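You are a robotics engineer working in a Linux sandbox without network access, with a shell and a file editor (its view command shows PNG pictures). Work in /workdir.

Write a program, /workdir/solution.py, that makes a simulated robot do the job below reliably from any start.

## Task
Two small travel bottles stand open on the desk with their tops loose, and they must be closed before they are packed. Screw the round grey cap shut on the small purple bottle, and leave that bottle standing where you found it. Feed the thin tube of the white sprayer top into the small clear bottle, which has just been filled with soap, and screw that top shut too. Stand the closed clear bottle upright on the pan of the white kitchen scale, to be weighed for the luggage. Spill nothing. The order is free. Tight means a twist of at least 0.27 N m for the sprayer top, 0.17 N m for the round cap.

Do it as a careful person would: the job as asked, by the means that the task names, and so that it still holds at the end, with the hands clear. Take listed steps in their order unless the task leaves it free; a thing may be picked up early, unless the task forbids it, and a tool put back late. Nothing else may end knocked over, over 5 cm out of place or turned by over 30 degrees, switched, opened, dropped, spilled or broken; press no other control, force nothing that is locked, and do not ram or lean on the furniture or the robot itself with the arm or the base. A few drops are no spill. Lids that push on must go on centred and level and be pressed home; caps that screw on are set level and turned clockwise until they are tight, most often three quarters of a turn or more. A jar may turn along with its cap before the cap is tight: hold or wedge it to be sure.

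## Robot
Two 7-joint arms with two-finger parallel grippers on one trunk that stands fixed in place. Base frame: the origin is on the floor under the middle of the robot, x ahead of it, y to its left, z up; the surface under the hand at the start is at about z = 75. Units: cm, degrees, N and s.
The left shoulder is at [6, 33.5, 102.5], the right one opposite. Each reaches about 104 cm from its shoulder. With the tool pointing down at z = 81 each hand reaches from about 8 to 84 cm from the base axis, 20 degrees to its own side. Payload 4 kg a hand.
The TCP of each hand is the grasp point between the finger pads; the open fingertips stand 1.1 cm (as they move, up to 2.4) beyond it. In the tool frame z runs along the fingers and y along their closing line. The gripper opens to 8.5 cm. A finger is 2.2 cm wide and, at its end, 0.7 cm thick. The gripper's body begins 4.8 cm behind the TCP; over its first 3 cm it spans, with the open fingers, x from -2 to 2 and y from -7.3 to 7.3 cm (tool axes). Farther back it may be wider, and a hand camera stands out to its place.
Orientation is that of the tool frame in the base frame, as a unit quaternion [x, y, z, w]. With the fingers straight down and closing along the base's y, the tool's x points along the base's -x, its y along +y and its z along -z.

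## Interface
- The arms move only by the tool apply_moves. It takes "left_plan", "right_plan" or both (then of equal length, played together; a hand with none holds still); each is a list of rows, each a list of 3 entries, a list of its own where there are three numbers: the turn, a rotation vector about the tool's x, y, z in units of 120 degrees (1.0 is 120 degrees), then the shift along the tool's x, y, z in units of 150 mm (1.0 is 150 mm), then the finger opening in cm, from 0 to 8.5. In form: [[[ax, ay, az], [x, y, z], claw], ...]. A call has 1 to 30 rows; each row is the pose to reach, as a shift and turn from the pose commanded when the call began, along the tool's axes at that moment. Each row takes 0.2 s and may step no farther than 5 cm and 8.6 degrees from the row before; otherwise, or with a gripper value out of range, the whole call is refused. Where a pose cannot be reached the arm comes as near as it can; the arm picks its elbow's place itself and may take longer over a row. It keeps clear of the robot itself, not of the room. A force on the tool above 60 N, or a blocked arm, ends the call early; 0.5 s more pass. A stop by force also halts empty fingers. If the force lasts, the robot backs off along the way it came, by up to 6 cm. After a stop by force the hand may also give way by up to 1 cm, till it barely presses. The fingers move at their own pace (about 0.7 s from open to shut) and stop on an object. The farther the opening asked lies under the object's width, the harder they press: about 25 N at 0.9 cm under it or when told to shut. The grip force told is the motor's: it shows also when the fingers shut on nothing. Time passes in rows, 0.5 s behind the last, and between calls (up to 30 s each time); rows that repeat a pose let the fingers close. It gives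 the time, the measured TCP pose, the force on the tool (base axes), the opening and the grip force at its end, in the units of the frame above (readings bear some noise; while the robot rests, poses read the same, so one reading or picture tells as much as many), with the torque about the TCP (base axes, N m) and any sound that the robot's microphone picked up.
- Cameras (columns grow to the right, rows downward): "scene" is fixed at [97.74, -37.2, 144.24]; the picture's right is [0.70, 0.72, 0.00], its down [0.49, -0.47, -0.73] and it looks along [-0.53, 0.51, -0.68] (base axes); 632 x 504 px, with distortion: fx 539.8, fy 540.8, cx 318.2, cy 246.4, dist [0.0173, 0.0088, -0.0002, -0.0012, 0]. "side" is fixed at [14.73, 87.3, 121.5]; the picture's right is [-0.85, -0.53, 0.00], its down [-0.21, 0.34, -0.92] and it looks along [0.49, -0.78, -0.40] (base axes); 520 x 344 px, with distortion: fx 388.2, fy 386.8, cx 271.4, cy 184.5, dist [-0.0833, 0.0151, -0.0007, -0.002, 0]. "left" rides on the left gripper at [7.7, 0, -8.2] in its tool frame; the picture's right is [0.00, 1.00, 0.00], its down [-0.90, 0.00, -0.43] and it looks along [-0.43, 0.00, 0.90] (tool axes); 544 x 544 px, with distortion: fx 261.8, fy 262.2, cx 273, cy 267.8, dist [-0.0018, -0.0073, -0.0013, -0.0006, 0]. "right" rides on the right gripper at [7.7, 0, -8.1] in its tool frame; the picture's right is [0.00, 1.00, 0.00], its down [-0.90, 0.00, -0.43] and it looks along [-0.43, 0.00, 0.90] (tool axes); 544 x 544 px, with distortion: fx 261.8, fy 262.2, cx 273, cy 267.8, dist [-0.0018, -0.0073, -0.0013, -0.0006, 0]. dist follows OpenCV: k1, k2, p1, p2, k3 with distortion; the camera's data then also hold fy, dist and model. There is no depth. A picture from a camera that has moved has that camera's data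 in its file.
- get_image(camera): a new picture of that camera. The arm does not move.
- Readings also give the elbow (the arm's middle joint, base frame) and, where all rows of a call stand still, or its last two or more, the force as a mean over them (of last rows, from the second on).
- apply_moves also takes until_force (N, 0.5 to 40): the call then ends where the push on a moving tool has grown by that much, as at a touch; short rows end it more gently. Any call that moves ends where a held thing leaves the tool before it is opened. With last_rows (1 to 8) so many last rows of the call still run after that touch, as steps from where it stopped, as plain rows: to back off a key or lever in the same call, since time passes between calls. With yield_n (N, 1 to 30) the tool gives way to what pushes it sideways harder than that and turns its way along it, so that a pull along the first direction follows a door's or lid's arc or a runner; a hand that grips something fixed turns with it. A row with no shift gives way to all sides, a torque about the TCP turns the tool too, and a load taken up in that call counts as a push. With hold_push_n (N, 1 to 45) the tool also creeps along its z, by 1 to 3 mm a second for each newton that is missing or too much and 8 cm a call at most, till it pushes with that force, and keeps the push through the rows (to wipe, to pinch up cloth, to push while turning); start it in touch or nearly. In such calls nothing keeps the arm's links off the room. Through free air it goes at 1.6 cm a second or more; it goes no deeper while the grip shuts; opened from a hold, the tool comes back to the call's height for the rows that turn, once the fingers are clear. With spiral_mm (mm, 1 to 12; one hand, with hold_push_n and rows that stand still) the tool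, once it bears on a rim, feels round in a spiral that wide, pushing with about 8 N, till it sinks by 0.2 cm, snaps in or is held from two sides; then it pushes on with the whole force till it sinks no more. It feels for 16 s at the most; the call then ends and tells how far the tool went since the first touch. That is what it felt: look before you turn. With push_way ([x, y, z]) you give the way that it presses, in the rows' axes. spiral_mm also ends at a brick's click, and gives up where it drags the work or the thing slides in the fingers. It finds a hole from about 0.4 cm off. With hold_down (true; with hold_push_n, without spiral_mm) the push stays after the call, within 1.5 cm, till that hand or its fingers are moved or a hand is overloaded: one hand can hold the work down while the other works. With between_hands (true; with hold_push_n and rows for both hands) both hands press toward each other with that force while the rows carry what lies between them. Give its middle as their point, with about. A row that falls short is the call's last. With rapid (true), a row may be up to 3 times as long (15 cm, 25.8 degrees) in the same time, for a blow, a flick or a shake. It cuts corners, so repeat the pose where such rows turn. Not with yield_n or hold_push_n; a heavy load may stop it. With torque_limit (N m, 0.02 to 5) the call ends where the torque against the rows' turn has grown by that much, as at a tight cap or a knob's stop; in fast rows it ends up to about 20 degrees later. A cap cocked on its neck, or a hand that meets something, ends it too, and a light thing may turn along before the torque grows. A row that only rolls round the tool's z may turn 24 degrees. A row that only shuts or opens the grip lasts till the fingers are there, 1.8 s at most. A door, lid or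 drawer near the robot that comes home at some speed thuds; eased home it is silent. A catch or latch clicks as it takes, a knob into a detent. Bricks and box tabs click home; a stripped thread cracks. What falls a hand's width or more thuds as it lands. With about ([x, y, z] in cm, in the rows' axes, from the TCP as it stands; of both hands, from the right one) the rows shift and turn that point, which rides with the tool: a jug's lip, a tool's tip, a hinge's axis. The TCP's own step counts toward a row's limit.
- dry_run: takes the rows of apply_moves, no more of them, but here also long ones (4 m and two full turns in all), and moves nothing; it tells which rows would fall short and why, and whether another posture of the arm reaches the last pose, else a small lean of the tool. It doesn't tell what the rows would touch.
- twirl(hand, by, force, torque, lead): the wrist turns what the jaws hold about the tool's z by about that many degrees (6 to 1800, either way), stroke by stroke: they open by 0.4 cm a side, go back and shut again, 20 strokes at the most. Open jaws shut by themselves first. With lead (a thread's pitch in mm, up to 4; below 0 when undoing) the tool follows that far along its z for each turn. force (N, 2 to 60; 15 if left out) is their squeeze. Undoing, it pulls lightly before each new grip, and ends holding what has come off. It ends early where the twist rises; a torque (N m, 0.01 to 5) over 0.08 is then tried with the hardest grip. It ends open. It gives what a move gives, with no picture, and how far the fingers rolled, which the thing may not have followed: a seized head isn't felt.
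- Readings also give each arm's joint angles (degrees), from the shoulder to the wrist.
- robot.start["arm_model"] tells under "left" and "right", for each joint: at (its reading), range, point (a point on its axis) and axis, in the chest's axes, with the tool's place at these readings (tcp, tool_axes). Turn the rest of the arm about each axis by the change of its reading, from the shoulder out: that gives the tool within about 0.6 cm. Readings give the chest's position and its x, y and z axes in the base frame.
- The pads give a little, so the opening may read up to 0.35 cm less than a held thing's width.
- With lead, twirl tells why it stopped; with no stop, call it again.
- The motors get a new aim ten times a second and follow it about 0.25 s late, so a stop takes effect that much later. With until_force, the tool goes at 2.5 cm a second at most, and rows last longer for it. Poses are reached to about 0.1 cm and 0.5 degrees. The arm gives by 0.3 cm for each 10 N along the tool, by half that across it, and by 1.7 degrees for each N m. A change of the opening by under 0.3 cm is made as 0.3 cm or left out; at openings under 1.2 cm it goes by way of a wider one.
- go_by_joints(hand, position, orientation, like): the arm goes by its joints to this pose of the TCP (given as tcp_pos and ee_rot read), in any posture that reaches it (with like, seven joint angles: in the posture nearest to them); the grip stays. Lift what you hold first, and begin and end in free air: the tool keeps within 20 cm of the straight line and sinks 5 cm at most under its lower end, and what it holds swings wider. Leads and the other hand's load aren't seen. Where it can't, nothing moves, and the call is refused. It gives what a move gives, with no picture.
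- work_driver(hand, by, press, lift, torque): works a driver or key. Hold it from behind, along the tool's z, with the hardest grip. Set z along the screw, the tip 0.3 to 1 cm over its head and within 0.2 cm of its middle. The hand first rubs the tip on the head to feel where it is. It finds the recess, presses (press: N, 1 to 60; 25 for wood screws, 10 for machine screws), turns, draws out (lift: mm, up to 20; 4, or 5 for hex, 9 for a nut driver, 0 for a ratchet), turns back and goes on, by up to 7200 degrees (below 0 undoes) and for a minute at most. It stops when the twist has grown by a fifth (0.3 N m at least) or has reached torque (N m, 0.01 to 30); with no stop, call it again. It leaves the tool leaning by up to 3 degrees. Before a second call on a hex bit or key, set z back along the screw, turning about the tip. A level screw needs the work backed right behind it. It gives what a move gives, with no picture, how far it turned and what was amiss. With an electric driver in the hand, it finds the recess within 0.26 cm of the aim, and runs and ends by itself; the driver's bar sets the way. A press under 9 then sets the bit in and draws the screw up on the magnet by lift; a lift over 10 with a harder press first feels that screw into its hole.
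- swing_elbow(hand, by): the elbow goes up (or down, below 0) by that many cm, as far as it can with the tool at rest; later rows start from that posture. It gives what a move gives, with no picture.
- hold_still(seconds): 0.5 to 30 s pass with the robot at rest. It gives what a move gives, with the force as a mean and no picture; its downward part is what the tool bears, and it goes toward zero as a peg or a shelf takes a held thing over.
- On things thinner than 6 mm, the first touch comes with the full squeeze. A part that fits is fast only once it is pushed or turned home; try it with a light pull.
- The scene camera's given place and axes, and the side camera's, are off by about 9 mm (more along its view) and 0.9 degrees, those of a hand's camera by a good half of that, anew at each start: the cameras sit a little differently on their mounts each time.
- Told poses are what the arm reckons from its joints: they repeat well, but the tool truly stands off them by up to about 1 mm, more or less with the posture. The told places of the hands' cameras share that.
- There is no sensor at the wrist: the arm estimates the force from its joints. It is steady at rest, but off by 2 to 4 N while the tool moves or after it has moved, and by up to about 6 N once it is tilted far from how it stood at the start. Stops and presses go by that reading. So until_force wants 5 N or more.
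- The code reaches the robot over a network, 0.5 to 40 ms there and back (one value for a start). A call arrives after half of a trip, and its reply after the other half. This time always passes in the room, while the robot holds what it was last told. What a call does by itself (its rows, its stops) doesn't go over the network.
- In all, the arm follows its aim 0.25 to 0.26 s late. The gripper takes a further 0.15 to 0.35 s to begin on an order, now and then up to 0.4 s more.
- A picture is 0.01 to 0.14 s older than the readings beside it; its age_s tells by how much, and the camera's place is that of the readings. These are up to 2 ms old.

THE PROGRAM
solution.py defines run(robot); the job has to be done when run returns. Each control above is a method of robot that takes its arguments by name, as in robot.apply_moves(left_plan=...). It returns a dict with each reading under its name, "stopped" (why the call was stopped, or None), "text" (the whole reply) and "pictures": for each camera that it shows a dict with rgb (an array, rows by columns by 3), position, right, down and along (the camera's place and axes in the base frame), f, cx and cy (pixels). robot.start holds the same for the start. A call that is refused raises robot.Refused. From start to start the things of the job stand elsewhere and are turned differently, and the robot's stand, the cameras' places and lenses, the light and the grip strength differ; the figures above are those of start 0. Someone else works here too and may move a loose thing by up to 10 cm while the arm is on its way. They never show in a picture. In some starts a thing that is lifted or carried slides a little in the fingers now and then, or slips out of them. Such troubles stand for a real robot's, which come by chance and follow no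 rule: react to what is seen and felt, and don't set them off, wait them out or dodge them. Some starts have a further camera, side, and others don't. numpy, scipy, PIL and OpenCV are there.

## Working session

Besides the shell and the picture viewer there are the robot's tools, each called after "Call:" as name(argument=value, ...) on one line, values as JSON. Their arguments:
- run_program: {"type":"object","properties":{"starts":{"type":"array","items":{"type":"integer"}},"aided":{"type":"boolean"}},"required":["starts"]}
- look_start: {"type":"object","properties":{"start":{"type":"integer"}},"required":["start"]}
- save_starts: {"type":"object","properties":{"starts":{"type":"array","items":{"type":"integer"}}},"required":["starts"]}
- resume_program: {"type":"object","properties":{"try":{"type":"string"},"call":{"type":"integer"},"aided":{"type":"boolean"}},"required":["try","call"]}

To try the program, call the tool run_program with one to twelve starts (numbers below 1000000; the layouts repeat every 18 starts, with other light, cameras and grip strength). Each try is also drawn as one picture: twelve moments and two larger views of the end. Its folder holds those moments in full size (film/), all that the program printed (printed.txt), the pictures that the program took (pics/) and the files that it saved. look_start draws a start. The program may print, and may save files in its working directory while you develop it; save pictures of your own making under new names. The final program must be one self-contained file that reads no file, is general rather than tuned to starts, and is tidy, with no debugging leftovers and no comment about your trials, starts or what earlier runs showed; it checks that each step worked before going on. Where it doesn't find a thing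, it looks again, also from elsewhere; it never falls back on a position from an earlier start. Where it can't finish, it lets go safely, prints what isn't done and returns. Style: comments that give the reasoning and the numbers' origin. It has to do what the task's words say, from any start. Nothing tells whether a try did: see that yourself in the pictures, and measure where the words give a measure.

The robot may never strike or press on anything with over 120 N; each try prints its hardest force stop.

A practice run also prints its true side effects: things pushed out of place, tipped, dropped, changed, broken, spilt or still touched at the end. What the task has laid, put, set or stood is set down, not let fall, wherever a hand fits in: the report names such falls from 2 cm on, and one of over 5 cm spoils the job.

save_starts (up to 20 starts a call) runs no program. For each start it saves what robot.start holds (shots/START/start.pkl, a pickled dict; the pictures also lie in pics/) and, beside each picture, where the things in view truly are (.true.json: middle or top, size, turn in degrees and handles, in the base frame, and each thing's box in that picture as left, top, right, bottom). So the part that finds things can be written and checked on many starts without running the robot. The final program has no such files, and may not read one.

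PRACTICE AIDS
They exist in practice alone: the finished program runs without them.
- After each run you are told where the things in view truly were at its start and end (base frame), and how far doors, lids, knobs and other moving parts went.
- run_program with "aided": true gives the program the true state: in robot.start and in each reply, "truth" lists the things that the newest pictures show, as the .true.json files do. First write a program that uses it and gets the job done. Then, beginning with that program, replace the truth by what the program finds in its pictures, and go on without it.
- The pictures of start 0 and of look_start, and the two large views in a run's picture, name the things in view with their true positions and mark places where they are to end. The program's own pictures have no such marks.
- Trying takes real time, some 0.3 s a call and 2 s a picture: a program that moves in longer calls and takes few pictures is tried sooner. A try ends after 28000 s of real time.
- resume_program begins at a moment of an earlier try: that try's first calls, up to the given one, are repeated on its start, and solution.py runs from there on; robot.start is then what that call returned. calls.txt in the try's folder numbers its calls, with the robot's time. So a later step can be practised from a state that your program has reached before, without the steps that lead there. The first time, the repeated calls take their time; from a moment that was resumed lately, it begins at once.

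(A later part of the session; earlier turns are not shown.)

```bash
cd /workdir; ls; ls src dev; wc -l src/*; cat build.sh
```

```text
__pycache__
build.sh
dev
pics
runs
shots
solution.py
src
src_old_v1
src_old_v2
src_old_v3
src_old_v4
src_old_v5
start0
tab.py
dev:
bare.py
base.py
c1.py
c2.py
c3.py
c4.py
cal.pkl
cand.py
cand2.py
cand3.py
d1.py
d2.py
d3.py
d4.py
data.py
e1.py
e10.py
e11.py
e2.py
e3.py
e4.py
e5.py
e6.py
e7.py
e8.py
e9.py
ed.py
ed1.py
ed2.py
ed3.py
ed4.py
ed5.py
ed6.py
ed7.py
f1.py
f2.py
f3.py
f4.py
final_v3.py
final_v4.py
final_v5.py
g1.py
g2.py
g2s.py
h1.py
hook_drop.py
inject.py
k1.py
k10.py
k11.py
k12.py
k13.py
k2.py
k2s.py
k3.py
k4.py
k5.py
k6.py
k7.py
k8.py
k9.py
kin.py
lv.py
m1.py
m2.py
mc.py
mc_drop.txt
mc_move.txt
mc_plain.txt
mont.py
o1.png
r1.py
rf.py
rp.py
s1.py
s2.py
see.py
t5.py
tplan.py
tr.py
truecal.pkl
unused.py
v1.py
v2.py
v3.py
v4.py
w2.py
w3.py
why.png
why.py
x_sp.py
x_tol.py
x_tw.py

src:
dev_tail.py
p0_head.py
p1_arm.py
p2_things.py
p3_see.py
p3a_core.py
p4_plan.py
p5_job.py
stub_eyes.py
    90 src/dev_tail.py
    98 src/p0_head.py
   365 src/p1_arm.py
   206 src/p2_things.py
   250 src/p3_see.py
   218 src/p3a_core.py
   358 src/p4_plan.py
   487 src/p5_job.py
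    33 src/stub_eyes.py
  2105 total
#!/bin/bash
cd /workdir/src
case $1 in
 stub) cat p0_head.py p1_arm.py p3a_core.py p2_things.py stub_eyes.py p4_plan.py p5_job.py dev_tail.py > ../solution.py;;
 dev) cat p0_head.py p1_arm.py p3a_core.py p2_things.py p3_see.py p4_plan.py p5_job.py dev_tail.py > ../solution.py;;
 final) cat p0_head.py p1_arm.py p3a_core.py p2_things.py p3_see.py p4_plan.py p5_job.py | grep -v '^ *note(' > ../solution.py;;
esac
python -m py_compile ../solution.py
```

```bash
cd /workdir; cat src/p0_head.py src/p1_arm.py
```

```text
"""Close two travel bottles and stand the clear one on the kitchen scale.

One hand holds a bottle from the side while it stands on the desk; the other sets the top on and
screws it down from above. Things are found by laying their outlines over the hand cameras'
pictures, and are looked at again before each grasp. Lengths are in cm, angles in degrees.
"""
from collections import namedtuple
from contextlib import contextmanager

import cv2
import numpy as np
from scipy.spatial.transform import Rotation

DESK = 75.0             # height of the desk, from the robot's description
UP = np.array([0.0, 0.0, 1.0])
WIDE = 8.5              # the gripper's full opening
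SAFE_HEIGHT = 13.0      # over the desk: the tallest thing of the job, a closed bottle, is 11.3 high

Pose = namedtuple("Pose", "p R")    # a place and the axes (columns) there, in the base frame


class Setback(Exception):
    """A step did not work out; the stage may be begun again from a fresh look."""


class Refusal(Setback):
    """A move could not be begun; nothing has been touched."""


class Unfinished(Exception):
    """The stage cannot be done."""


def unit(v):
    v = np.asarray(v, float)
    return v / np.linalg.norm(v, axis=-1, keepdims=True)


def heading(azimuth):
    a = np.radians(azimuth)
    return np.array([np.cos(a), np.sin(a), 0.0])


def azimuth_of(v):
    return float(np.degrees(np.arctan2(v[1], v[0])))


def wrap(angle):
    return (angle + 180.0) % 360.0 - 180.0


def turn(vector):
    """The matrix of a rotation vector given in degrees."""
    return Rotation.from_rotvec(vector, degrees=True).as_matrix()


def turn_between(R0, R1):
    """The rotation vector (degrees, in the axes R0) that takes R0 to R1."""
    return Rotation.from_matrix(np.swapaxes(R0, -1, -2) @ R1).as_rotvec(degrees=True)


def aim(azimuth, pitch):
    """Tool axes with the fingers along azimuth, pitch below level, closing level.

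    The camera is on top; with a pitch over 90 the hand has tipped over and it is underneath.
    """
    h, p = heading(azimuth), np.radians(pitch)
    z = np.cos(p) * h - np.sin(p) * UP
    x = np.sin(p) * h + np.cos(p) * UP
    return np.column_stack([x, np.cross(z, x), z])


def shifted(pose, by):
    return Pose(pose.p + by, pose.R)


def carried(by, local):
    """The pose of something that has the pose local in the frame by."""
    return Pose(by.p + local.p @ by.R.T, by.R @ local.R)


def seen_from(frame, pose):
    """The other way round: a pose in that frame."""
    return Pose((pose.p - frame.p) @ frame.R, frame.R.T @ pose.R)


def between(a, b, step, angle):
    """Poses from a (left out) straight to b, at most step and angle apart."""
    w = turn_between(a.R, b.R)
    n = int(max(np.linalg.norm(b.p - a.p) / step, np.linalg.norm(w) / angle)) + 1
    parts = np.arange(1, n + 1)[:, None] / n
    return [Pose(p, R) for p, R in zip(a.p + parts * (b.p - a.p), a.R @ turn(parts * w))]


def stacked(poses):
    return Pose(np.array([s.p for s in poses]), np.array([s.R for s in poses]))


# ------------------------------------------------------------------------------------------------
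# The arm: its joints, the room it takes up, and its moves
# ------------------------------------------------------------------------------------------------

class Chain:
    """Kinematics of one arm, from the start's arm_model. All methods take many postures at once."""

    LEVER = 30.0            # cm that one radian of turn counts for: about the length of the hand
    SWIVELS = (0, 20, 40)   # of the elbow, from straight up outward

    def __init__(self, start, side):
        model = start["arm_model"][side]
        chest, origin = np.array(start["chest axes"]).T, np.array(start["chest position"])
        self.at, self.range = np.array(model["at"]), np.array(model["range"])
        self.points = np.array(model["point"]) @ chest.T + origin
        self.axes = unit(np.array(model["axis"]) @ chest.T)
        self.cross = np.array([np.cross(np.eye(3), a) for a in self.axes])
        self.tcp = chest @ model["tcp"] + origin
        self.tool = Rotation.from_matrix(chest @ np.array(model["tool_axes"]).T).as_matrix()
        self.shoulder = self.points[1]
        self.lengths = np.linalg.norm(np.diff([*self.points[1::2], self.tcp], axis=0), axis=1)
        # With all joints at 0 the arm stands straight up, and they turn about z and y by turns.
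        # The two arms are mirror images, so their z joints count opposite ways.
        s = np.sign(self.axes[0, 2])
        self.sense = np.array([s, 1, -s, 1, -s, 1, -s])
        joints = Rotation.identity()
        for axis, angle in zip("zyzyzyz", self.at * self.sense):
            joints = joints * Rotation.from_euler(axis, angle, degrees=True)
        self.flange = joints.inv() * Rotation.from_matrix(self.tool)

    def forward(self, q):
        """The tool's pose, and a point on each joint's axis with that axis."""
        R, t = np.tile(np.eye(3), (len(q), 1, 1)), np.zeros((len(q), 3))
        points, axes = np.empty((len(q), 7, 3)), np.empty((len(q), 7, 3))
        for i, K in enumerate(self.cross):
            points[:, i], axes[:, i] = R @ self.points[i] + t, R @ self.axes[i]
            a = np.radians(q[:, i] - self.at[i])[:, None, None]
            R = R @ (np.eye(3) + np.sin(a) * K + (1 - np.cos(a)) * (K @ K))
            t = points[:, i] - R @ self.points[i]
        return Pose(R @ self.tcp + t, R @ self.tool), points, axes

    def solve(self, goal, q, rounds=4):
        """Damped least squares from q on, much as the robot follows rows. Gives q and the miss."""
        for _ in range(rounds):
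            tool, points, axes = self.forward(q)
            twist = Rotation.from_matrix(goal.R @ np.swapaxes(tool.R, 1, 2)).as_rotvec()
            miss = np.hstack([goal.p - tool.p, self.LEVER * twist])
            Jt = np.concatenate([np.cross(axes, tool.p[:, None] - points), self.LEVER * axes], 2)
            step = Jt @ np.linalg.solve(np.swapaxes(Jt, 1, 2) @ Jt + 2 * np.eye(6), miss[:, :, None])
            step = np.degrees(step[:, :, 0])
            q = q + step / np.maximum(1, np.abs(step).max(1, keepdims=True) / 20)
        return q, np.linalg.norm(miss, axis=1)

    def postures(self, goal):
        """For each goal, the postures with the elbow at each of SWIVELS and the wrist bent either way.

        Shoulder and wrist are ball joints to within about a centimetre, which solve then makes good.
        """
        upper, fore, reach = self.lengths
        line = goal.p - reach * goal.R[:, :, 2] - self.shoulder
        span = np.clip(np.linalg.norm(line, axis=1, keepdims=True), upper - fore + 1, upper + fore - 0.1)
        at_shoulder = np.arccos((upper ** 2 + span ** 2 - fore ** 2) / (2 * upper * span))
        bend = np.degrees(np.arccos((span ** 2 - upper ** 2 - fore ** 2) / (2 * upper * fore)))
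        line, found = unit(line), []
        for swivel in self.SWIVELS:
            hinge = Rotation.from_rotvec(-np.sign(self.shoulder[1]) * swivel * line, degrees=True).apply(
                unit(np.cross(UP, line)))
            along = Rotation.from_rotvec(-at_shoulder * hinge).apply(line)
            arm = Rotation.from_matrix(np.stack([np.cross(hinge, along), hinge, along], 2))
            first = arm.as_euler("ZYZ", degrees=True)
            first = np.where(np.abs(first[:, 2:]) > 100, first * [1, -1, 1] + [180, 0, 180], first)
            wrist = (arm * Rotation.from_euler("y", bend, degrees=True)).inv() * Rotation.from_matrix(goal.R)
            last = (wrist * self.flange.inv()).as_euler("ZYZ", degrees=True)
            found += [np.hstack([first, bend, twin]) for twin in (last, last * [1, -1, 1] + [180, 0, 180])]
        q = wrap(np.stack(found, 1) * self.sense)
        goal = Pose(np.repeat(goal.p, len(found), 0), np.repeat(goal.R, len(found), 0))
        return wrap(self.solve(goal, q.reshape(-1, 7))[0]).reshape(q.shape)

    def trunk_gap(self, joints):
        """How much farther the links keep off the robot's mast, its other shoulder and the beam between
        the shoulders than they must; nearer than that, the robot refuses the move."""
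        x, y, z = np.moveaxis(link_points(joints), -1, 0)
        ahead, aside, height = self.shoulder
        return np.min([np.hypot(x, y) - 14.3, np.hypot(x - ahead, y + aside) - 12, np.hypot(x - ahead, z - height) - 9],
                      axis=(0, -1))

    def strain(self, q):
        """How awkward postures are: 0 when easy, infinite within 6 degrees of a joint's stop."""
        room = np.minimum(q - self.range[:, 0], self.range[:, 1] - q)
        cost = (np.maximum(0, 1 - room / [40, 25, 40, 20, 45, 20, 45]) ** 2).sum(-1) * 4
        cost += 2 * np.maximum(0, 1 - np.abs(q[..., 5]) / 25) ** 2      # a straight wrist is singular,
        cost += 2 * np.maximum(0, 1 - q[..., 1] / 20) ** 2              # an upright upper arm too,
        cost += 3 * np.maximum(0, 1 - (q[..., 3] - 12) / 25) ** 2       # and so is a straight elbow
        return np.where((room.min(-1) < 6) | (q[..., 3] < 15), np.inf, cost)


def fingertip(opening):
    """How far the fingertips stand beyond the TCP: they swing on links 5.7 long, from 1.1 to 2.4."""
    return np.sqrt(5.715 ** 2 - (opening / 2 - 0.6) ** 2) - 3.3


def hand_boxes(opening):
    """The hand as boxes in the tool frame, rows of (x0, y0, z0), (x1, y1, z1); y counts both ways.

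    Fingers and palm are as the robot's description has them; the rest was measured in pictures.
    """
    half, tip = opening / 2, fingertip(opening)
    return np.array([
        [(-1.1, half, tip - 3.8), (1.1, half + 0.8, tip)],                      # pad
        [(-0.8, half, tip - 3.8), (0.8, half + 1.5, tip - 1.2)],                # back of the pad
        [(-2.0, half, -4.8), (2.0, half + 2.8, tip - 3.4)],                     # finger links
        [(-2.0, 0.0, -9.0), (2.0, 6.4 + 0.9 * (opening / WIDE) ** 2, -4.6)],    # palm and knuckles
        [(-3.7, 0.0, -16.5), (3.7, 3.7, -7.8)],                                 # motor housing
        [(-5.6, 0.0, -12.0), (0.0, 2.0, -8.0)],                                 # plug on the underside
        [(0.0, 0.0, -11.5), (10.0, 1.4, -8.0)],                                 # camera on its bracket
        [(0.0, 0.0, -16.5), (7.5, 4.5, -14.3)]])                                # module on the wrist


def box_points(boxes, count):
    """A lattice of count points a side in each box, and their mirror images in y."""
    steps = np.linspace(0, 1, count)
    lattice = np.stack(np.meshgrid(steps, steps, steps), -1).reshape(-1, 3)
    points = (boxes[:, :1] + lattice * (boxes[:, 1:] - boxes[:, :1])).reshape(-1, 3)
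    return np.vstack([points, points * [1, -1, 1]])


def box_gaps(boxes, local):
    """Distance from points in the tool frame to the nearest box."""
    local = np.stack([local[..., 0], np.abs(local[..., 1]), local[..., 2]], -1)[..., None, :]
    out = np.maximum(np.maximum(boxes[:, 0] - local, local - boxes[:, 1]), 0)
    return np.sqrt((out * out).sum(-1).min(-1))


LINK_RADIUS = 4.8       # of the arm's tubes and joints


def link_points(joints):
    """Centres of the balls that stand for the arm from the elbow to the gripper's flange."""
    parts = np.linspace(0, 1, 8)[:, None]
    elbow, wrist, flange = (joints[..., None, i, :] for i in (3, 5, 6))
    return np.concatenate([elbow + parts * (wrist - elbow),
                           wrist + parts[::2] * 0.85 * (flange - wrist)], -2)


class Room:
    """What a hand must keep off: the desk, the scale, points on things, and balls of the other arm."""

    def __init__(self, points, balls=None, scale=None):
        self.points, self.scale = np.asarray(points, np.float32).reshape(-1, 3), scale
        self.balls = np.zeros((0, 3)) if balls is None else balls

    def with_arm(self, chain, q, opening):
        tool, joints, _ = chain.forward(q[None])
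        hand = box_points(hand_boxes(opening), 4) @ tool.R[0].T + tool.p[0]
        return Room(np.vstack([self.points, hand]), np.vstack([self.balls, link_points(joints)[0]]), self.scale)

    def hand_gap(self, tool, boxes):
        """The least clearance of the hand at each of these poses."""
        corners = box_points(boxes, 2) @ np.swapaxes(tool.R, 1, 2) + tool.p[:, None]
        pads = np.arange(corners.shape[1]) % (8 * len(boxes)) < 8       # they may come 0.2 over the desk
        gaps = (corners[..., 2] - floor_under(corners, self.scale, 0.5) + 0.55 * pads).min(1)
        boxes = boxes.astype(np.float32)
        for i, (p, R) in enumerate(zip(*tool)):
            for points, radius in ((self.points, 0.0), (self.balls, LINK_RADIUS)):
                local = ((points - p) @ R).astype(np.float32)
                near = local[(np.abs(local - [2, 0, -7]) < np.array([11, 10, 13]) + radius).all(1)]
                if len(near):
                    gaps[i] = min(gaps[i], box_gaps(boxes, near).min() - radius)
        return gaps

    def link_gap(self, joints):
        """The least clearance of the arm's links in each of these postures."""
        own = link_points(joints)
        gaps = (own[..., 2] - DESK).min(-1)
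        gaps = np.minimum(gaps, 76.0 - np.abs(own[..., 1]).max(-1))     # no farther out than needed
        # The robot refuses to bring its arms within about 3.5 of each other.
        for points, radius in ((self.points[::3], 0.0), (self.balls, LINK_RADIUS + 3.0)):
            if len(points):
                square = (own ** 2).sum(-1)[..., None] + (points ** 2).sum(-1) - 2 * own @ points.T
                gaps = np.minimum(gaps, np.sqrt(np.maximum(square.min((-2, -1)), 0)) - radius)
        return gaps - LINK_RADIUS


MARGIN = 0.7            # least clearance; things are placed to about 0.2 and the arm to 0.1
Plan = namedtuple("Plan", "cost index route first last")    # first, last: postures at the route's ends


class Hand:
    """One arm with its gripper. link.reading is the robot's latest reply."""

    def __init__(self, link, side):
        self.link, self.side = link, side
        self.chain = Chain(link.reading, side)
        self.other = None           # the robot's other hand
        self.asked = WIDE           # the opening last asked for
        self.held = None            # the thing between the fingers,
        self.in_hand = None         # its pose in the tool frame,
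        self.taken_by = None        # and the plan by which it was taken
        self.barred = []            # postures that the arm could not get to, or on from
        self.way_out = []           # poses that lead back up to SAFE_HEIGHT, the nearest last
        # While idle it waits on its own side, out of the other hand's way.
        self.rest = Pose(np.array([44.0, 1.4 * self.chain.shoulder[1], DESK + 22]), aim(0, 70))
        self.rest_posture = min(self.chain.postures(stacked([self.rest]))[0, :2], key=lambda q: abs(q[4]) + abs(q[6]))

    def read(self, name):
        return np.array(self.link.reading[f"{self.side}_{name}"], float)

    @property
    def pose(self):
        return Pose(self.read("tcp_pos"), Rotation.from_quat(self.read("ee_rot")).as_matrix())

    @property
    def joints(self):
        return self.read("joint angles")

    @property
    def opening(self):
        return float(self.read("opening"))

    def rows(self, poses):
        """Poses as rows of apply_moves, whose units are 120 degrees and 15 cm."""
        here = self.pose
        return [[(turn_between(here.R, s.R) / 120).tolist(), ((s.p - here.p) @ here.R / 15).tolist(),
                 self.asked] for s in poses]

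    def play(self, rows, **options):
        return self.link.call("apply_moves", **{self.side + "_plan": rows}, **options)["stopped"]

    def grip(self, opening):
        self.asked = float(opening)
        self.play([[[0, 0, 0], [0, 0, 0], self.asked]])
        return self.opening

    def move(self, *goals, step=3.0, angle=8.0):
        """Go through the goals in straight lines. A row may take 5 cm and 8.6 degrees, a call 30 rows."""
        poses = [self.pose]
        for goal in goals:
            poses += between(poses[-1], goal, step, angle)
        for i in range(1, len(poses), 30):
            stopped = self.play(self.rows(poses[i:i + 30]))
            if stopped:
                raise Setback(f"the {self.side} hand was stopped: {stopped}")
            # A move that begins while the hand presses on something ends up to 1 off.
            if np.linalg.norm(self.pose.p - poses[i:i + 30][-1].p) > 1.4:
                raise Setback(f"the {self.side} hand fell short of its goal")

    def roll(self, angle):
        """Turn about the tool's z. In rows of over 10 degrees the elbow would join in and wander off."""
        angles = np.linspace(0, angle, int(abs(angle) / 10) + 2)[1:]
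        stopped = self.play([[[0, 0, a / 120], [0, 0, 0], self.asked] for a in angles])
        if stopped:
            raise Setback(f"the {self.side} hand was stopped: {stopped}")

    def choose(self, routes, boxes, room, extra=0.0, start=None, margin=MARGIN):
        """Plans for those routes (lists of poses) that the arm can follow, the easiest first.

        extra is each route's own cost. With start the arm must begin from that posture.
        """
        # Once a plan is under way less room will do: close looks shift things, and the elbows stray.
        margin, link_margin = (margin - 0.2, 0.6) if self.held or self.other.held else (margin, 1.5)
        paths, costs, kept = [], [], []
        for i, route in enumerate(routes):
            if room.hand_gap(stacked(route[1:]), boxes).min() < margin:
                continue
            path = route[:1] + [s for a, b in zip(route, route[1:]) for s in between(a, b, 2.5, 12)]
            gap = room.hand_gap(stacked(path), boxes).min()
            if gap >= margin:
                paths.append(path)
                costs.append(np.broadcast_to(extra, len(routes))[i] + max(0.0, 1.8 - gap) * 1.5)
                kept.append(i)
        if not paths:
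            return []
        if start is None:
            first = self.chain.postures(stacked([path[0] for path in paths]))
        else:
            first = np.tile(start, (len(paths), 1, 1))
        kinds = first.shape[1]
        q = first = first.reshape(-1, 7)
        worst = np.zeros(len(q))
        for posture in self.barred:
            worst[np.abs(first - posture)[:, :4].max(1) < 8] = np.inf
        for k in range(max(map(len, paths))):
            goal = stacked([path[min(k, len(path) - 1)] for path in paths for _ in range(kinds)])
            before = q
            q, miss = self.chain.solve(goal, q)
            joints = self.chain.forward(q)[1]
            blocked = ((miss > 0.3) | (np.abs(q - before).max(1) > 40)
                       | (room.link_gap(joints) < link_margin) | (self.chain.trunk_gap(joints) < 0))
            worst = np.maximum(worst, np.where(blocked, np.inf, self.chain.strain(q)))
        total = worst + np.repeat(costs, kinds) + np.abs(first - self.joints).max(1) / 200
        total += 0.25 * (np.arange(len(q)) % kinds // 2)        # an outward elbow only where it helps
        best = total.reshape(-1, kinds).argmin(1) + kinds * np.arange(len(paths))
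        plans = [Plan(total[j], i, routes[i], first[j], q[j]) for i, j in zip(kept, best) if total[j] < np.inf]
        return sorted(plans, key=lambda plan: plan.cost)

    def dead_end(self, what):
        """The setback where the job cannot go on from this grasp; another one will be chosen next time."""
        self.barred.append(self.taken_by.first)
        return Setback(what)

    def is_free(self, corners, boxes, room):
        """Whether the path through these postures stays up high and off the other arm."""
        if (corners[1:] < self.chain.range[:, 0] + 2).any() or (corners[1:] > self.chain.range[:, 1] - 2).any():
            return False
        q = np.vstack([np.linspace(a, b, int(np.abs(b - a).max() / 4) + 2) for a, b in zip(corners, corners[1:])])
        tool, joints, _ = self.chain.forward(q)
        points = box_points(boxes, 2) @ np.swapaxes(tool.R, 1, 2) + tool.p[:, None]
        # Beyond the things of the job stands taller clutter, and behind the hands the robot's trunk.
        height = (points[..., 2] - DESK - np.clip(points[..., 0] - 82, 0, 10)).min(1) - SAFE_HEIGHT + 1.5
        behind = points[..., 0].min(1) - 16
        for gaps in (lambda: height, lambda: behind, lambda: self.chain.trunk_gap(joints),
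                     lambda: room.link_gap(joints) - 1.5, lambda: room.hand_gap(tool, boxes) - 2):
            gaps = gaps()
            if gaps.min() < min(0.0, gaps[0] - 0.2, gaps[-1] - 0.2):     # the ends may be tighter
                return False
        return True

    def travel(self, goal, posture, boxes, room):
        """Go to a pose at SAFE_HEIGHT by the joints, by way of one other posture if need be."""
        spread = np.random.default_rng(0).normal(size=(400, 7)) * [25, 20, 20, 25, 40, 35, 40]
        spread *= np.linspace(0.2, 1.5, len(spread))[:, None]
        detours = [None] + list(spread + [0, -10, 0, 0, 0, 0, 0])      # leaning back lifts the hand
        refusals = 0
        for detour in detours:
            here = self.joints
            corners = [here, posture] if detour is None else [here, (here + posture) / 2 + detour, posture]
            if not self.is_free(corners, boxes, room):
                continue
            try:
                for a, b in zip(corners, corners[1:]):
                    self.hop(a, b, goal if b is posture else None)
                return
            except Refusal:
                refusals += 1
                if refusals > 20:
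                    break
        self.barred.append(posture)
        raise Refusal(f"no free way for the {self.side} arm")

    def hop(self, a, b, goal):
        """Follow the joints' straight line in short hops, so that the robot keeps to that line."""
        count = int(np.abs((b - a) / [45, 45, 45, 45, 70, 45, 100]).max()) + 1
        for k, q in enumerate(np.linspace(a, b, count + 1)[1:], 1):
            tool = self.chain.forward(q[None])[0]
            p, R = goal if goal is not None and k == count else (tool.p[0], tool.R[0])
            reply = self.link.call("go_by_joints", hand=self.side, position=p.tolist(), like=q.tolist(),
                                   orientation=Rotation.from_matrix(R).as_quat().tolist())
            if reply["stopped"]:
                raise Setback(f"the {self.side} arm was stopped: {reply['stopped']}")


class Link:
    """The robot and its latest readings."""

    def __init__(self, robot):
        self.robot, self.reading = robot, robot.start

    def call(self, name, **arguments):
        try:
            self.reading = getattr(self.robot, name)(**arguments)
        except self.robot.Refused as reason:
            raise Refusal(f"{name} was refused: {reason}") from None
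        return self.reading
```

```bash
cd /workdir; cat src/p3a_core.py src/p2_things.py
```

```text
# ------------------------------------------------------------------------------------------------
# Outlines and pictures
# ------------------------------------------------------------------------------------------------
# An outline is an array with a row for each sample: a point (3), the edge's direction there (3),
# a radius, and the normal (3) of a face that must be turned to the camera for the edge to show,
# or zeros. With a radius the edge is the silhouette of a rod that runs through the point.

NEAR, FAR = 1, -1


def line(a, b, count, radius=0.0):
    a, b = np.array(a, float), np.array(b, float)
    parts = (np.arange(count)[:, None] + 0.5) / count
    return np.hstack([a + parts * (b - a), np.tile([*unit(b - a), radius, 0, 0, 0], (count, 1))])


def wall(radius, low, high, count):
    """Both sides of a cylinder round the z axis."""
    return np.vstack([line((0, 0, low), (0, 0, high), count, r) for r in (radius, -radius)])


def ring(radius, height, count, part=0, rounding=0.0):
    """A circle round the z axis: all of it, or its NEAR or FAR part."""
    a = (np.arange(count) + 0.5) * 2 * np.pi / count
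    out = np.column_stack([np.cos(a), np.sin(a), 0 * a])
    return np.hstack([(radius - rounding) * out + (height - rounding) * UP, np.cross(UP, out),
                      np.full((count, 1), rounding), part * out])


def on_face(outline, normal):
    return np.hstack([outline[:, :7], np.tile(normal, (len(outline), 1))])


def frame(length, width, middle, count, corner):
    """The sides of a level rectangle, short of its corners."""
    x, y = np.array([length / 2, 0, 0]), np.array([0, width / 2, 0])
    return np.vstack([line(middle + s * a - b + corner * unit(b), middle + s * a + b - corner * unit(b), count)
                      for a, b in ((x, y), (y, x)) for s in (1, -1)])


def moved(outline, pose):
    p, R = pose
    return np.hstack([outline[:, :3] @ R.T + p, outline[:, 3:6] @ R.T, outline[:, 6:7], outline[:, 7:] @ R.T])


def circles(radius, heights, count=10):
    """Bare points round the z axis."""
    return np.vstack([ring(radius, z, count)[:, :3] for z in heights])


def packed(*layers):
    """Layers of values between -2.5 and 2.5 as one image of bytes; a survey keeps over a hundred."""
    return np.clip(np.dstack(layers) * 50 + 128.5, 0, 255).astype(np.uint8)


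def sample(image, u, v):
    """A packed image's values at many places; 0 outside it."""
    # remap takes at most 32767 rows at a time.
    values = [cv2.remap(image, u[i:i + 30000], v[i:i + 30000], cv2.INTER_LINEAR, borderValue=(128,) * 3)
              for i in range(0, len(u), 30000)]
    return (np.concatenate(values) - np.float32(128)) / 50


def blurred(image, sigma):
    return cv2.GaussianBlur(image, (0, 0), sigma)


def ramp(x, none, full):
    return np.clip((x - none) / (full - none), 0, 1)


def pale(light, red, blue):
    return ramp(np.abs(red), 0.25, 0.12) * ramp(np.abs(blue), 0.22, 0.12) * ramp(light, -1.3, -0.8)


# How far a pixel has a tint, from its green and from its red and blue against its green, all three
# as logarithms and with the white desk at 0. The limits lie between the things' own colours and
# those round them: the purple label has a blue of 0.3, the grey cap of 0.04, the mat a red of 1.5.
TINTS = {
    "pale": pale,
    "lilac": lambda light, red, blue: pale(light, red, blue) * ramp(blue - red / 4, -0.01, 0.05),
    "violet": lambda light, red, blue: ramp(blue, 0.08, 0.2) * ramp(red, 0.5, 0.3) * ramp(light, -1.6, -1.3),
    "soap": lambda light, red, blue: ramp(blue, 0.0, -0.1) * ramp(light, -0.2, -0.45) * ramp(red, 1.3, 0.9),
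    "hollow": lambda light, red, blue: ramp(light, -0.4, -0.8) * ramp(red, 0.45, 0.25),
    "dark": lambda light, red, blue: ramp(light, -0.6, -1.1)}


class View:
    """A picture of a hand's camera, freed of distortion."""

    def __init__(self, picture, tool, opening):
        self.focal, self.centre = np.array([picture["f"], picture["fy"]]), np.array([picture["cx"], picture["cy"]])
        lens = np.vstack([np.column_stack([np.diag(self.focal), self.centre]), UP])
        self.rgb = cv2.undistort(np.asarray(picture["rgb"]), lens, np.asarray(picture["dist"], float))
        self.told = self.camera = Pose(np.array(picture["position"], float), Rotation.from_matrix(
            np.column_stack([picture[axis] for axis in ("right", "down", "along")])).as_matrix())
        self.tool, self.opening = tool, opening
        self.free = np.zeros(self.rgb.shape[:2], bool)
        self.free[6:-6, 6:-6] = True
        self.fields = {}

    def pixels(self, points):
        local = (points - self.camera.p) @ self.camera.R
        return local[..., :2] / np.maximum(local[..., 2:], 1) * self.focal + self.centre

    def settle(self, mount, white):
        """Shift the camera to where it truly sits on the hand, and blank the hand's own fingers."""
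        self.camera, self.white = shifted(self.told, self.tool.R @ mount), white
        self.blank(self.tool, box_points(hand_boxes(self.opening)[:4], 2))

    def blank_finger(self, tool, opening):
        """Blank the nearer finger of the other hand; its farther one is behind what it holds."""
        fingers = box_points(hand_boxes(opening)[:3], 2).reshape(2, -1, 3)
        self.blank(tool, fingers[int((self.camera.p - tool.p) @ tool.R[:, 1] < 0)])

    def blank(self, tool, boxes):
        """Leave out of account what boxes hide, given by their corners in that tool's frame."""
        hidden = np.zeros(self.free.shape, np.uint8)
        for corners in boxes.reshape(-1, 8, 3):
            corners = self.pixels(corners @ tool.R.T + tool.p)
            cv2.fillConvexPoly(hidden, cv2.convexHull(corners.astype(np.int32)), 1)
        self.free[cv2.dilate(hidden, np.ones((5, 5), np.uint8)) > 0] = False
        self.fields = {}

    def edges(self, sigma):
        """Per pixel the edge's strength as a vector at twice its angle, and whether the view is free.

        Taking away a wider blur drops the soft shadows; dividing by the neighbourhood makes the
        faint edge of a grey cap on the desk count about as much as a bold one.
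        """
        if sigma not in self.fields:
            image = np.sqrt(self.rgb.astype(np.float32) + 8) @ np.float32([[1, 1, 1], [1, -1, 1], [1, 0, -2]])
            image = blurred(image, sigma) - blurred(image, 3 * sigma)
            gx, gy = (cv2.Sobel(image, -1, *way, scale=sigma / 8) for way in ((1, 0), (0, 1)))
            grain = np.median((gx * gx + gy * gy)[self.free][::7], axis=0) + np.float32([0.06, 0.02, 0.03]) ** 2
            xx, yy, xy = ((a * b) @ (1 / grain) for a, b in ((gx, gx), (gy, gy), (gx, gy)))
            around = blurred(xx + yy, 2.5 * sigma) + 12
            gain = self.free / np.sqrt(around * (xx + yy + 12))
            self.fields[sigma] = packed((xx - yy) * gain, 2 * xy * gain, self.free)
        return self.fields[sigma]

    def tint(self, name):
        """Per pixel how far it has that tint, and whether the view is free."""
        if name not in self.fields:
            red, light, blue = np.moveaxis(np.log(blurred(self.rgb.astype(np.float32), 1.2) + 8) - self.white, 2, 0)
            self.fields[name] = packed(TINTS[name](light, red - light, blue - light) * self.free, self.free)
        return self.fields[name]

    def trace(self, outline, poses):
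        """Where the outline falls for each of the poses: column, row, the edge's direction, and if it shows."""
        R = (self.camera.R.T @ poses.R).astype(np.float32)
        origin = ((poses.p - self.camera.p) @ self.camera.R).astype(np.float32)
        outline = outline.astype(np.float32)
        (x, y, z), (a, b, c), (k, l, m) = (np.moveaxis(R @ outline[:, i:i + 3].T, -2, 0) for i in (0, 3, 7))
        x, y, z = x + origin[:, :1], y + origin[:, 1:2], z + origin[:, 2:]
        n = np.array([y * c - z * b, z * a - x * c, x * b - y * a])     # across both the ray and the edge
        radius = outline[:, 6]
        aside = (n * n).sum(0) - radius ** 2        # a rod that is seen end on has no silhouette
        reach = radius / np.sqrt(np.maximum(aside, 1e-2))
        x, y, z = x + reach * n[0], y + reach * n[1], z + reach * n[2]
        shows = (z > 1) & (x * k + y * l + z * m <= 0) & (aside > 3 * radius ** 2)
        z = np.maximum(z, 1)
        x, y = x / z, y / z
        u, v = (np.float32(f) * w + np.float32(middle) for f, w, middle in zip(self.focal, (x, y), self.centre))
        return u, v, a - x * c, b - y * c, shows

    def match(self, outline, poses, sigma):
        """For each pose and sample: how well the picture has that edge there, and how much it counts."""
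        u, v, du, dv, shows = self.trace(outline, poses)
        field = sample(self.edges(sigma), u, v)
        fit = ((dv * dv - du * du) * field[..., 0] - 2 * du * dv * field[..., 1]) / (du * du + dv * dv + 1e-9)
        return fit * shows, field[..., 2] * shows

    def shade(self, points, poses, name):
        """The same for the tint at bare points."""
        pixels = self.pixels(points @ np.swapaxes(poses.R, 1, 2) + poses.p[:, None]).astype(np.float32)
        return np.moveaxis(sample(self.tint(name), pixels[..., 0], pixels[..., 1]), 2, 0)


def evidence(views, samples, poses, kind):
    """The mean fit over all views of an outline (kind: its blur) or of points (kind: their tint).

    What is hardly in view counts for less.
    """
    total, count = np.zeros(len(poses.p)), np.full(len(poses.p), 0.5 * len(samples))
    size = np.linalg.norm(samples[:, :3], axis=1).max()
    for view in views:
        local = (poses.p - view.camera.p) @ view.camera.R
        near = np.flatnonzero(np.abs(local[:, :2]).max(1) < local[:, 2] + size)      # the lens takes in 45 degrees
        compare = view.shade if kind in TINTS else view.match
        for part in np.array_split(near, len(near) // 2000 + 1) if len(near) else ():
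            fit, weight = compare(samples, Pose(poses.p[part], poses.R[part]), kind)
            total[part] += fit.sum(1)
            count[part] += weight.sum(1)
    return total / count


def climb(score, seeds, spread, rounds, tries=60):
    """Improve each seed (a row of numbers) by trying others round it, ever closer. Gives them and their scores."""
    random = np.random.default_rng(0)
    for k in range(rounds):
        steps = random.uniform(-1, 1, (tries, seeds.shape[1])) * spread * 0.6 ** k
        steps[0] = 0
        trials = seeds[:, None] + steps
        scores = score(trials.reshape(-1, seeds.shape[1])).reshape(len(seeds), tries)
        seeds = trials[np.arange(len(seeds)), scores.argmax(1)]
    return seeds, scores.max(1)


def distinct(rows, scores, apart, count):
    """Indices of the best rows whose places lie apart."""
    scores, chosen = scores.copy(), []
    while len(chosen) < count and scores.max() > -np.inf:
        chosen.append(scores.argmax())
        scores[np.linalg.norm(rows[:, :2] - rows[chosen[-1], :2], axis=1) < apart] = -np.inf
    return chosen


# ------------------------------------------------------------------------------------------------
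# The things of the job. Their measures were taken from close pictures; z runs along a thing's axis.
# ------------------------------------------------------------------------------------------------

class Lie:
    """A way in which a thing rests, and how it then looks.

    outline: its edges; a search shortlists places by sketch, a part of them. spots: places on it and their tints.
    verdicts: the least that a search of the desk and a close look must give; they lie between what the thing
    itself scores and what anything else on the desk does. rest: its pose on a surface at a yaw of 0.
    yaw_per_cm: the turn that shifts its outline about as much as 1 cm does; 0 for a round thing on its end.
    """

    def __init__(self, outline, spots, verdicts, rest=Pose(np.zeros(3), np.eye(3)), yaw_per_cm=0.0, sketch=None):
        self.outline, self.sketch, self.spots = outline, outline if sketch is None else sketch, spots
        self.found, self.still_there = verdicts
        self.rest, self.yaw_per_cm = rest, yaw_per_cm
        self.yaws = np.arange(0.0, 360.0, min(yaw_per_cm, 15.0) or 360.0)      # to try in a search


class Thing:
    """hull: points that a hand must keep off. lies: the proper one first, each a quarter turn from the one before.

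    OPEN: how far the fingers open for it. WIDTHS: between these the opening reads when they hold it.
    """

    REACH = 96.0            # from the robot's axis: farther out no hand could take it

    def __init__(self):
        self.pose = None    # while it is not known, or sits on a bottle
        self.circle = (np.zeros(2), self.REACH)     # where to search for it
        self.upset = 0      # by how many quarter turns it lies wrong,
        self.touched = False    # as it may once fingers have shut on it

    def forget(self, within=None):
        """Give up its pose; it will be sought within that distance of it, or else anywhere in reach."""
        self.circle = (self.row(self.pose)[:2], within) if within else (np.zeros(2), self.REACH)
        self.pose = None

    @property
    def lie(self):
        return self.lies[self.upset]

    @property
    def place(self):
        return None if self.pose is None else self.pose.p

    def points(self):
        return np.zeros((0, 3)) if self.pose is None else self.hull @ self.pose.R.T + self.pose.p

    def resting(self, rows, scale):
        """The poses for rows of x, y and yaw, on the desk or on the scale."""
        yaw, rest = turn(rows[:, 2:] * UP), self.lie.rest
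        foot = np.column_stack([rows[:, :2], np.zeros(len(rows))])
        foot[:, 2] = floor_under(foot, scale)
        return Pose(foot + yaw @ rest.p, yaw @ rest.R)

    def lying(self, row, scale):
        return Pose(*(part[0] for part in self.resting(row[None], scale)))

    def row(self, pose):
        """The other way round: x, y and yaw of a pose."""
        yaw = pose.R @ self.lie.rest.R.T
        return np.append((pose.p - yaw @ self.lie.rest.p)[:2], azimuth_of(yaw[:, 0]))


class Top(Thing):
    """seat: its pose on its bottle before it is turned. THREAD, SINK: how far it then turns and sinks.
    head, in_air: its outline on the bottle and in a hand. GRIPS: where on its axis to take it in each wrong lie.

    It is tight once the twist has reached TWIST (N m) at PULLS strokes in a row. The wrist's reading
    strays, so that is 0.15 or more over the twist that the task asks for.
    """

    REACH = 88.0            # it is taken from above


class Cap(Top):
    """Its place is the middle of its rim."""

    name, radius = "round cap", 1.52
    OPEN, WIDTHS = 5.4, (2.7, 3.3)
    GRIPS = {1: 1.55, 2: 1.35}
    seat, THREAD, SINK = Pose(6.65 * UP, np.eye(3)), 350.0, 0.28
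    TWIST, PULLS = 0.32, 2
    hull = circles(1.55, (0.4, 1.7, 3.0))
    head = in_air = np.vstack([wall(1.51, 0, 2.4, 5), ring(1.5, 0, 20, NEAR), ring(1.51, 3.05, 24, FAR, 0.6)])
    # Seen from its open end, it shows its dark inside and the other silhouette of its rounded edge.
    underside = np.vstack([on_face(ring(1.37, 0, 20), -UP), ring(0.31, 1.85, 20, NEAR, -0.6)])
    # It is a shade bluer than the desk round it.
    upright = Lie(head, [(circles(0.6, (0.8, 2.2), 3), "lilac", 0.6), (circles(3.1, (1.5,), 8), "lilac", -0.6),
                         (circles(0.6, (0.8, 2.2), 3), "pale", 0.5)], (1.05, 0.62))
    on_side = Lie(np.vstack([head, underside]),
                  [(circles(0.4, (1.5,), 3), "pale", 0.5), (circles(0.6, (1.2, 2.2), 3), "lilac", 0.6),
                   (circles(3.1, (0.0,), 8) @ turn([0, 90, 0]) + 1.5 * UP, "lilac", -0.6),
                   (circles(0.6, (0.0,), 4), "hollow", 0.4)], (1.05, 0.5),
                  Pose(np.array([1.48, 0.0, 1.84]), turn([0, -103, 0])), 35.0)      # the closed end dips by 13
    upturned = Lie(np.vstack([wall(1.51, 0, 2.4, 5), underside]),
                   [(circles(0.7, (0.0,), 6), "hollow", 0.6), (circles(3.1, (1.5,), 8), "hollow", -0.6)], (0.85, 0.6),
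                   Pose(2.86 * UP, turn([180, 0, 0])))
    lies = [upright, on_side, upturned]


class Sprayer(Top):
    """Its place is the middle of its ribbed collar; z runs along the tube."""

    name, radius = "sprayer top", 1.22
    OPEN, WIDTHS = 4.2, (1.6, 2.7)
    GRIPS = {1: 0.0}
    TUBE = 6.65             # from the collar's middle to the tube's tip
    seat, THREAD, SINK = Pose(7.9 * UP, turn([180, 0, 0])), 530.0, 0.42
    TWIST, PULLS = 0.45, 3  # its seal gives by some degrees after the first pull
    hull = np.vstack([circles(1.22, (-0.65, 0.65)), circles(1.0, (-3.0, -2.2, -1.4)),
                      circles(0.3, np.linspace(1.5, TUBE, 7), 3)])
    head = np.vstack([wall(1.24, -0.6, 0.6, 3), ring(1.18, 0.67, 12, NEAR), ring(1.17, -0.6, 12, NEAR),
                      wall(0.9, -2.9, -0.8, 4), ring(0.93, -3.02, 10), ring(0.58, -2.55, 6)])
    sketch = np.vstack([head, wall(0.32, 0.9, 1.7, 2)])     # without the tube, which any straight edge resembles
    outline = np.vstack([sketch, wall(0.12, 2.0, 6.6, 8)])
    in_air = np.vstack([outline, wall(0.12, 2.0, 6.65, 14)])       # off the white desk the tube shows well
    # It lies on its collar and its hood, with the tube 7 degrees up.
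    on_side = Lie(outline, [(circles(0.7, (-0.3, 0.2), 4), "pale", 0.2)], (0.62, 0.47),
                  Pose(1.29 * UP, turn([0, 83, 0])), 20.0, sketch)
    on_hood = Lie(np.vstack([wall(1.24, -0.6, 0.6, 2), ring(1.0, 0.67, 16), wall(0.9, -2.9, -0.8, 3),
                             wall(0.12, 2.0, 6.6, 8)]),
                  [(circles(0.7, (0.6,), 6), "hollow", 0.3)], (0.7, 0.5), Pose(3.05 * UP, np.eye(3)))
    lies = [on_side, on_hood]


class Bottle(Thing):
    """Its place is the middle of its foot."""

    OPEN = 6.6

    def __init__(self, name, radius, mouth, top, body, neck, spots, verdicts):
        super().__init__()
        self.WIDTHS = (2 * radius - 0.45, 2 * radius + 0.2)
        self.name, self.radius, self.mouth, self.top = name, radius, mouth, top
        self.body, self.neck, self.spots, self.verdicts = np.vstack(body), np.vstack(neck), spots, verdicts
        self.capped = self.tight = False
        self.turned = None  # how far its top has been turned, from when a hand set out to fetch that

    @property
    def hull(self):
        own = circles(self.radius, np.linspace(0.5, self.mouth, 8))
        return np.vstack([own, self.top.hull @ self.top.seat.R.T + self.top.seat.p]) if self.capped else own

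    def points(self):
        """A bottle that a new search has missed most likely still stands where it stood."""
        if self.pose is None and self.circle[1] < self.REACH:
            return self.hull + [*self.circle[0], DESK]
        return super().points()

    @property
    def outline(self):
        if not self.capped:
            return np.vstack([self.body, self.neck])
        return np.vstack([self.body, moved(self.top.head, shifted(self.top.seat, -self.tight * self.top.SINK * UP))])

    @property
    def lies(self):
        return [Lie(self.outline, self.spots, self.verdicts)]


def purple_bottle(top):
    return Bottle("purple bottle", 1.6, 7.5, top,
                  body=[wall(1.6, 0.3, 5.5, 7), ring(1.6, 5.5, 20, NEAR), ring(1.6, 0.3, 16, NEAR)],
                  neck=[ring(0.94, 7.52, 20), wall(0.97, 6.8, 7.5, 1)],
                  spots=[(circles(0.8, (0.8, 2.0, 3.2), 4), "violet", 0.5)], verdicts=(0.78, 0.55))


def clear_bottle(top):
    return Bottle("clear bottle", 1.45, 7.8, top,
                  body=[wall(1.38, 0.2, 5.3, 8), ring(1.45, 0.3, 16, NEAR), ring(1.32, 2.85, 16), ring(1.4, 5.5, 12)],
                  neck=[ring(0.92, 6.5, 10), ring(0.9, 7.7, 16)],
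                  spots=[(circles(0.6, (2.0, 2.8), 4), "soap", 0.3)], verdicts=(0.58, 0.43))


class Scale(Thing):
    """Its place is the middle of its foot; x runs from its display to its far end."""

    name = "kitchen scale"
    LENGTH, WIDTH, HEIGHT = 22.0, 17.0, 1.8
    PAN = np.array([1.8, 0.0, HEIGHT])          # the middle of the part behind the display and the key
    KEY = np.array([-8.65, -5.45, HEIGHT])
    hull = frame(LENGTH, WIDTH, (0, 0, HEIGHT), 16, 0.0)[:, :3]
    outline = np.vstack([moved(ring(0.9, 0.1, 16), Pose(KEY, np.eye(3))), frame(2.3, 6.0, (-8.6, 0, HEIGHT), 5, 0.1),
                         frame(LENGTH, WIDTH, (0, 0, HEIGHT), 8, 2.5)])
    spots = [(KEY + circles(0.65, (0.1,), 6), "dark", 0.2), (KEY + circles(1.6, (0.0,), 6), "pale", 0.2)]
    lies = [Lie(outline, spots, (0.8, 0.5), Pose(-KEY * [1, 1, 0], np.eye(3)), 6.0)]    # a search turns it about its key

    @property
    def pan(self):
        return self.pose.p + self.pose.R @ self.PAN

    def covers(self, points, margin):
        local = np.abs((points - self.pose.p) @ self.pose.R)
        return (local[..., 0] < self.LENGTH / 2 + margin) & (local[..., 1] < self.WIDTH / 2 + margin)


def floor_under(points, scale, margin=0.0):
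    """The height of what things stand on there: the scale, if it is known, or the desk."""
    if scale is None or scale.pose is None:
        return DESK
    return DESK + scale.HEIGHT * scale.covers(points, margin)
```

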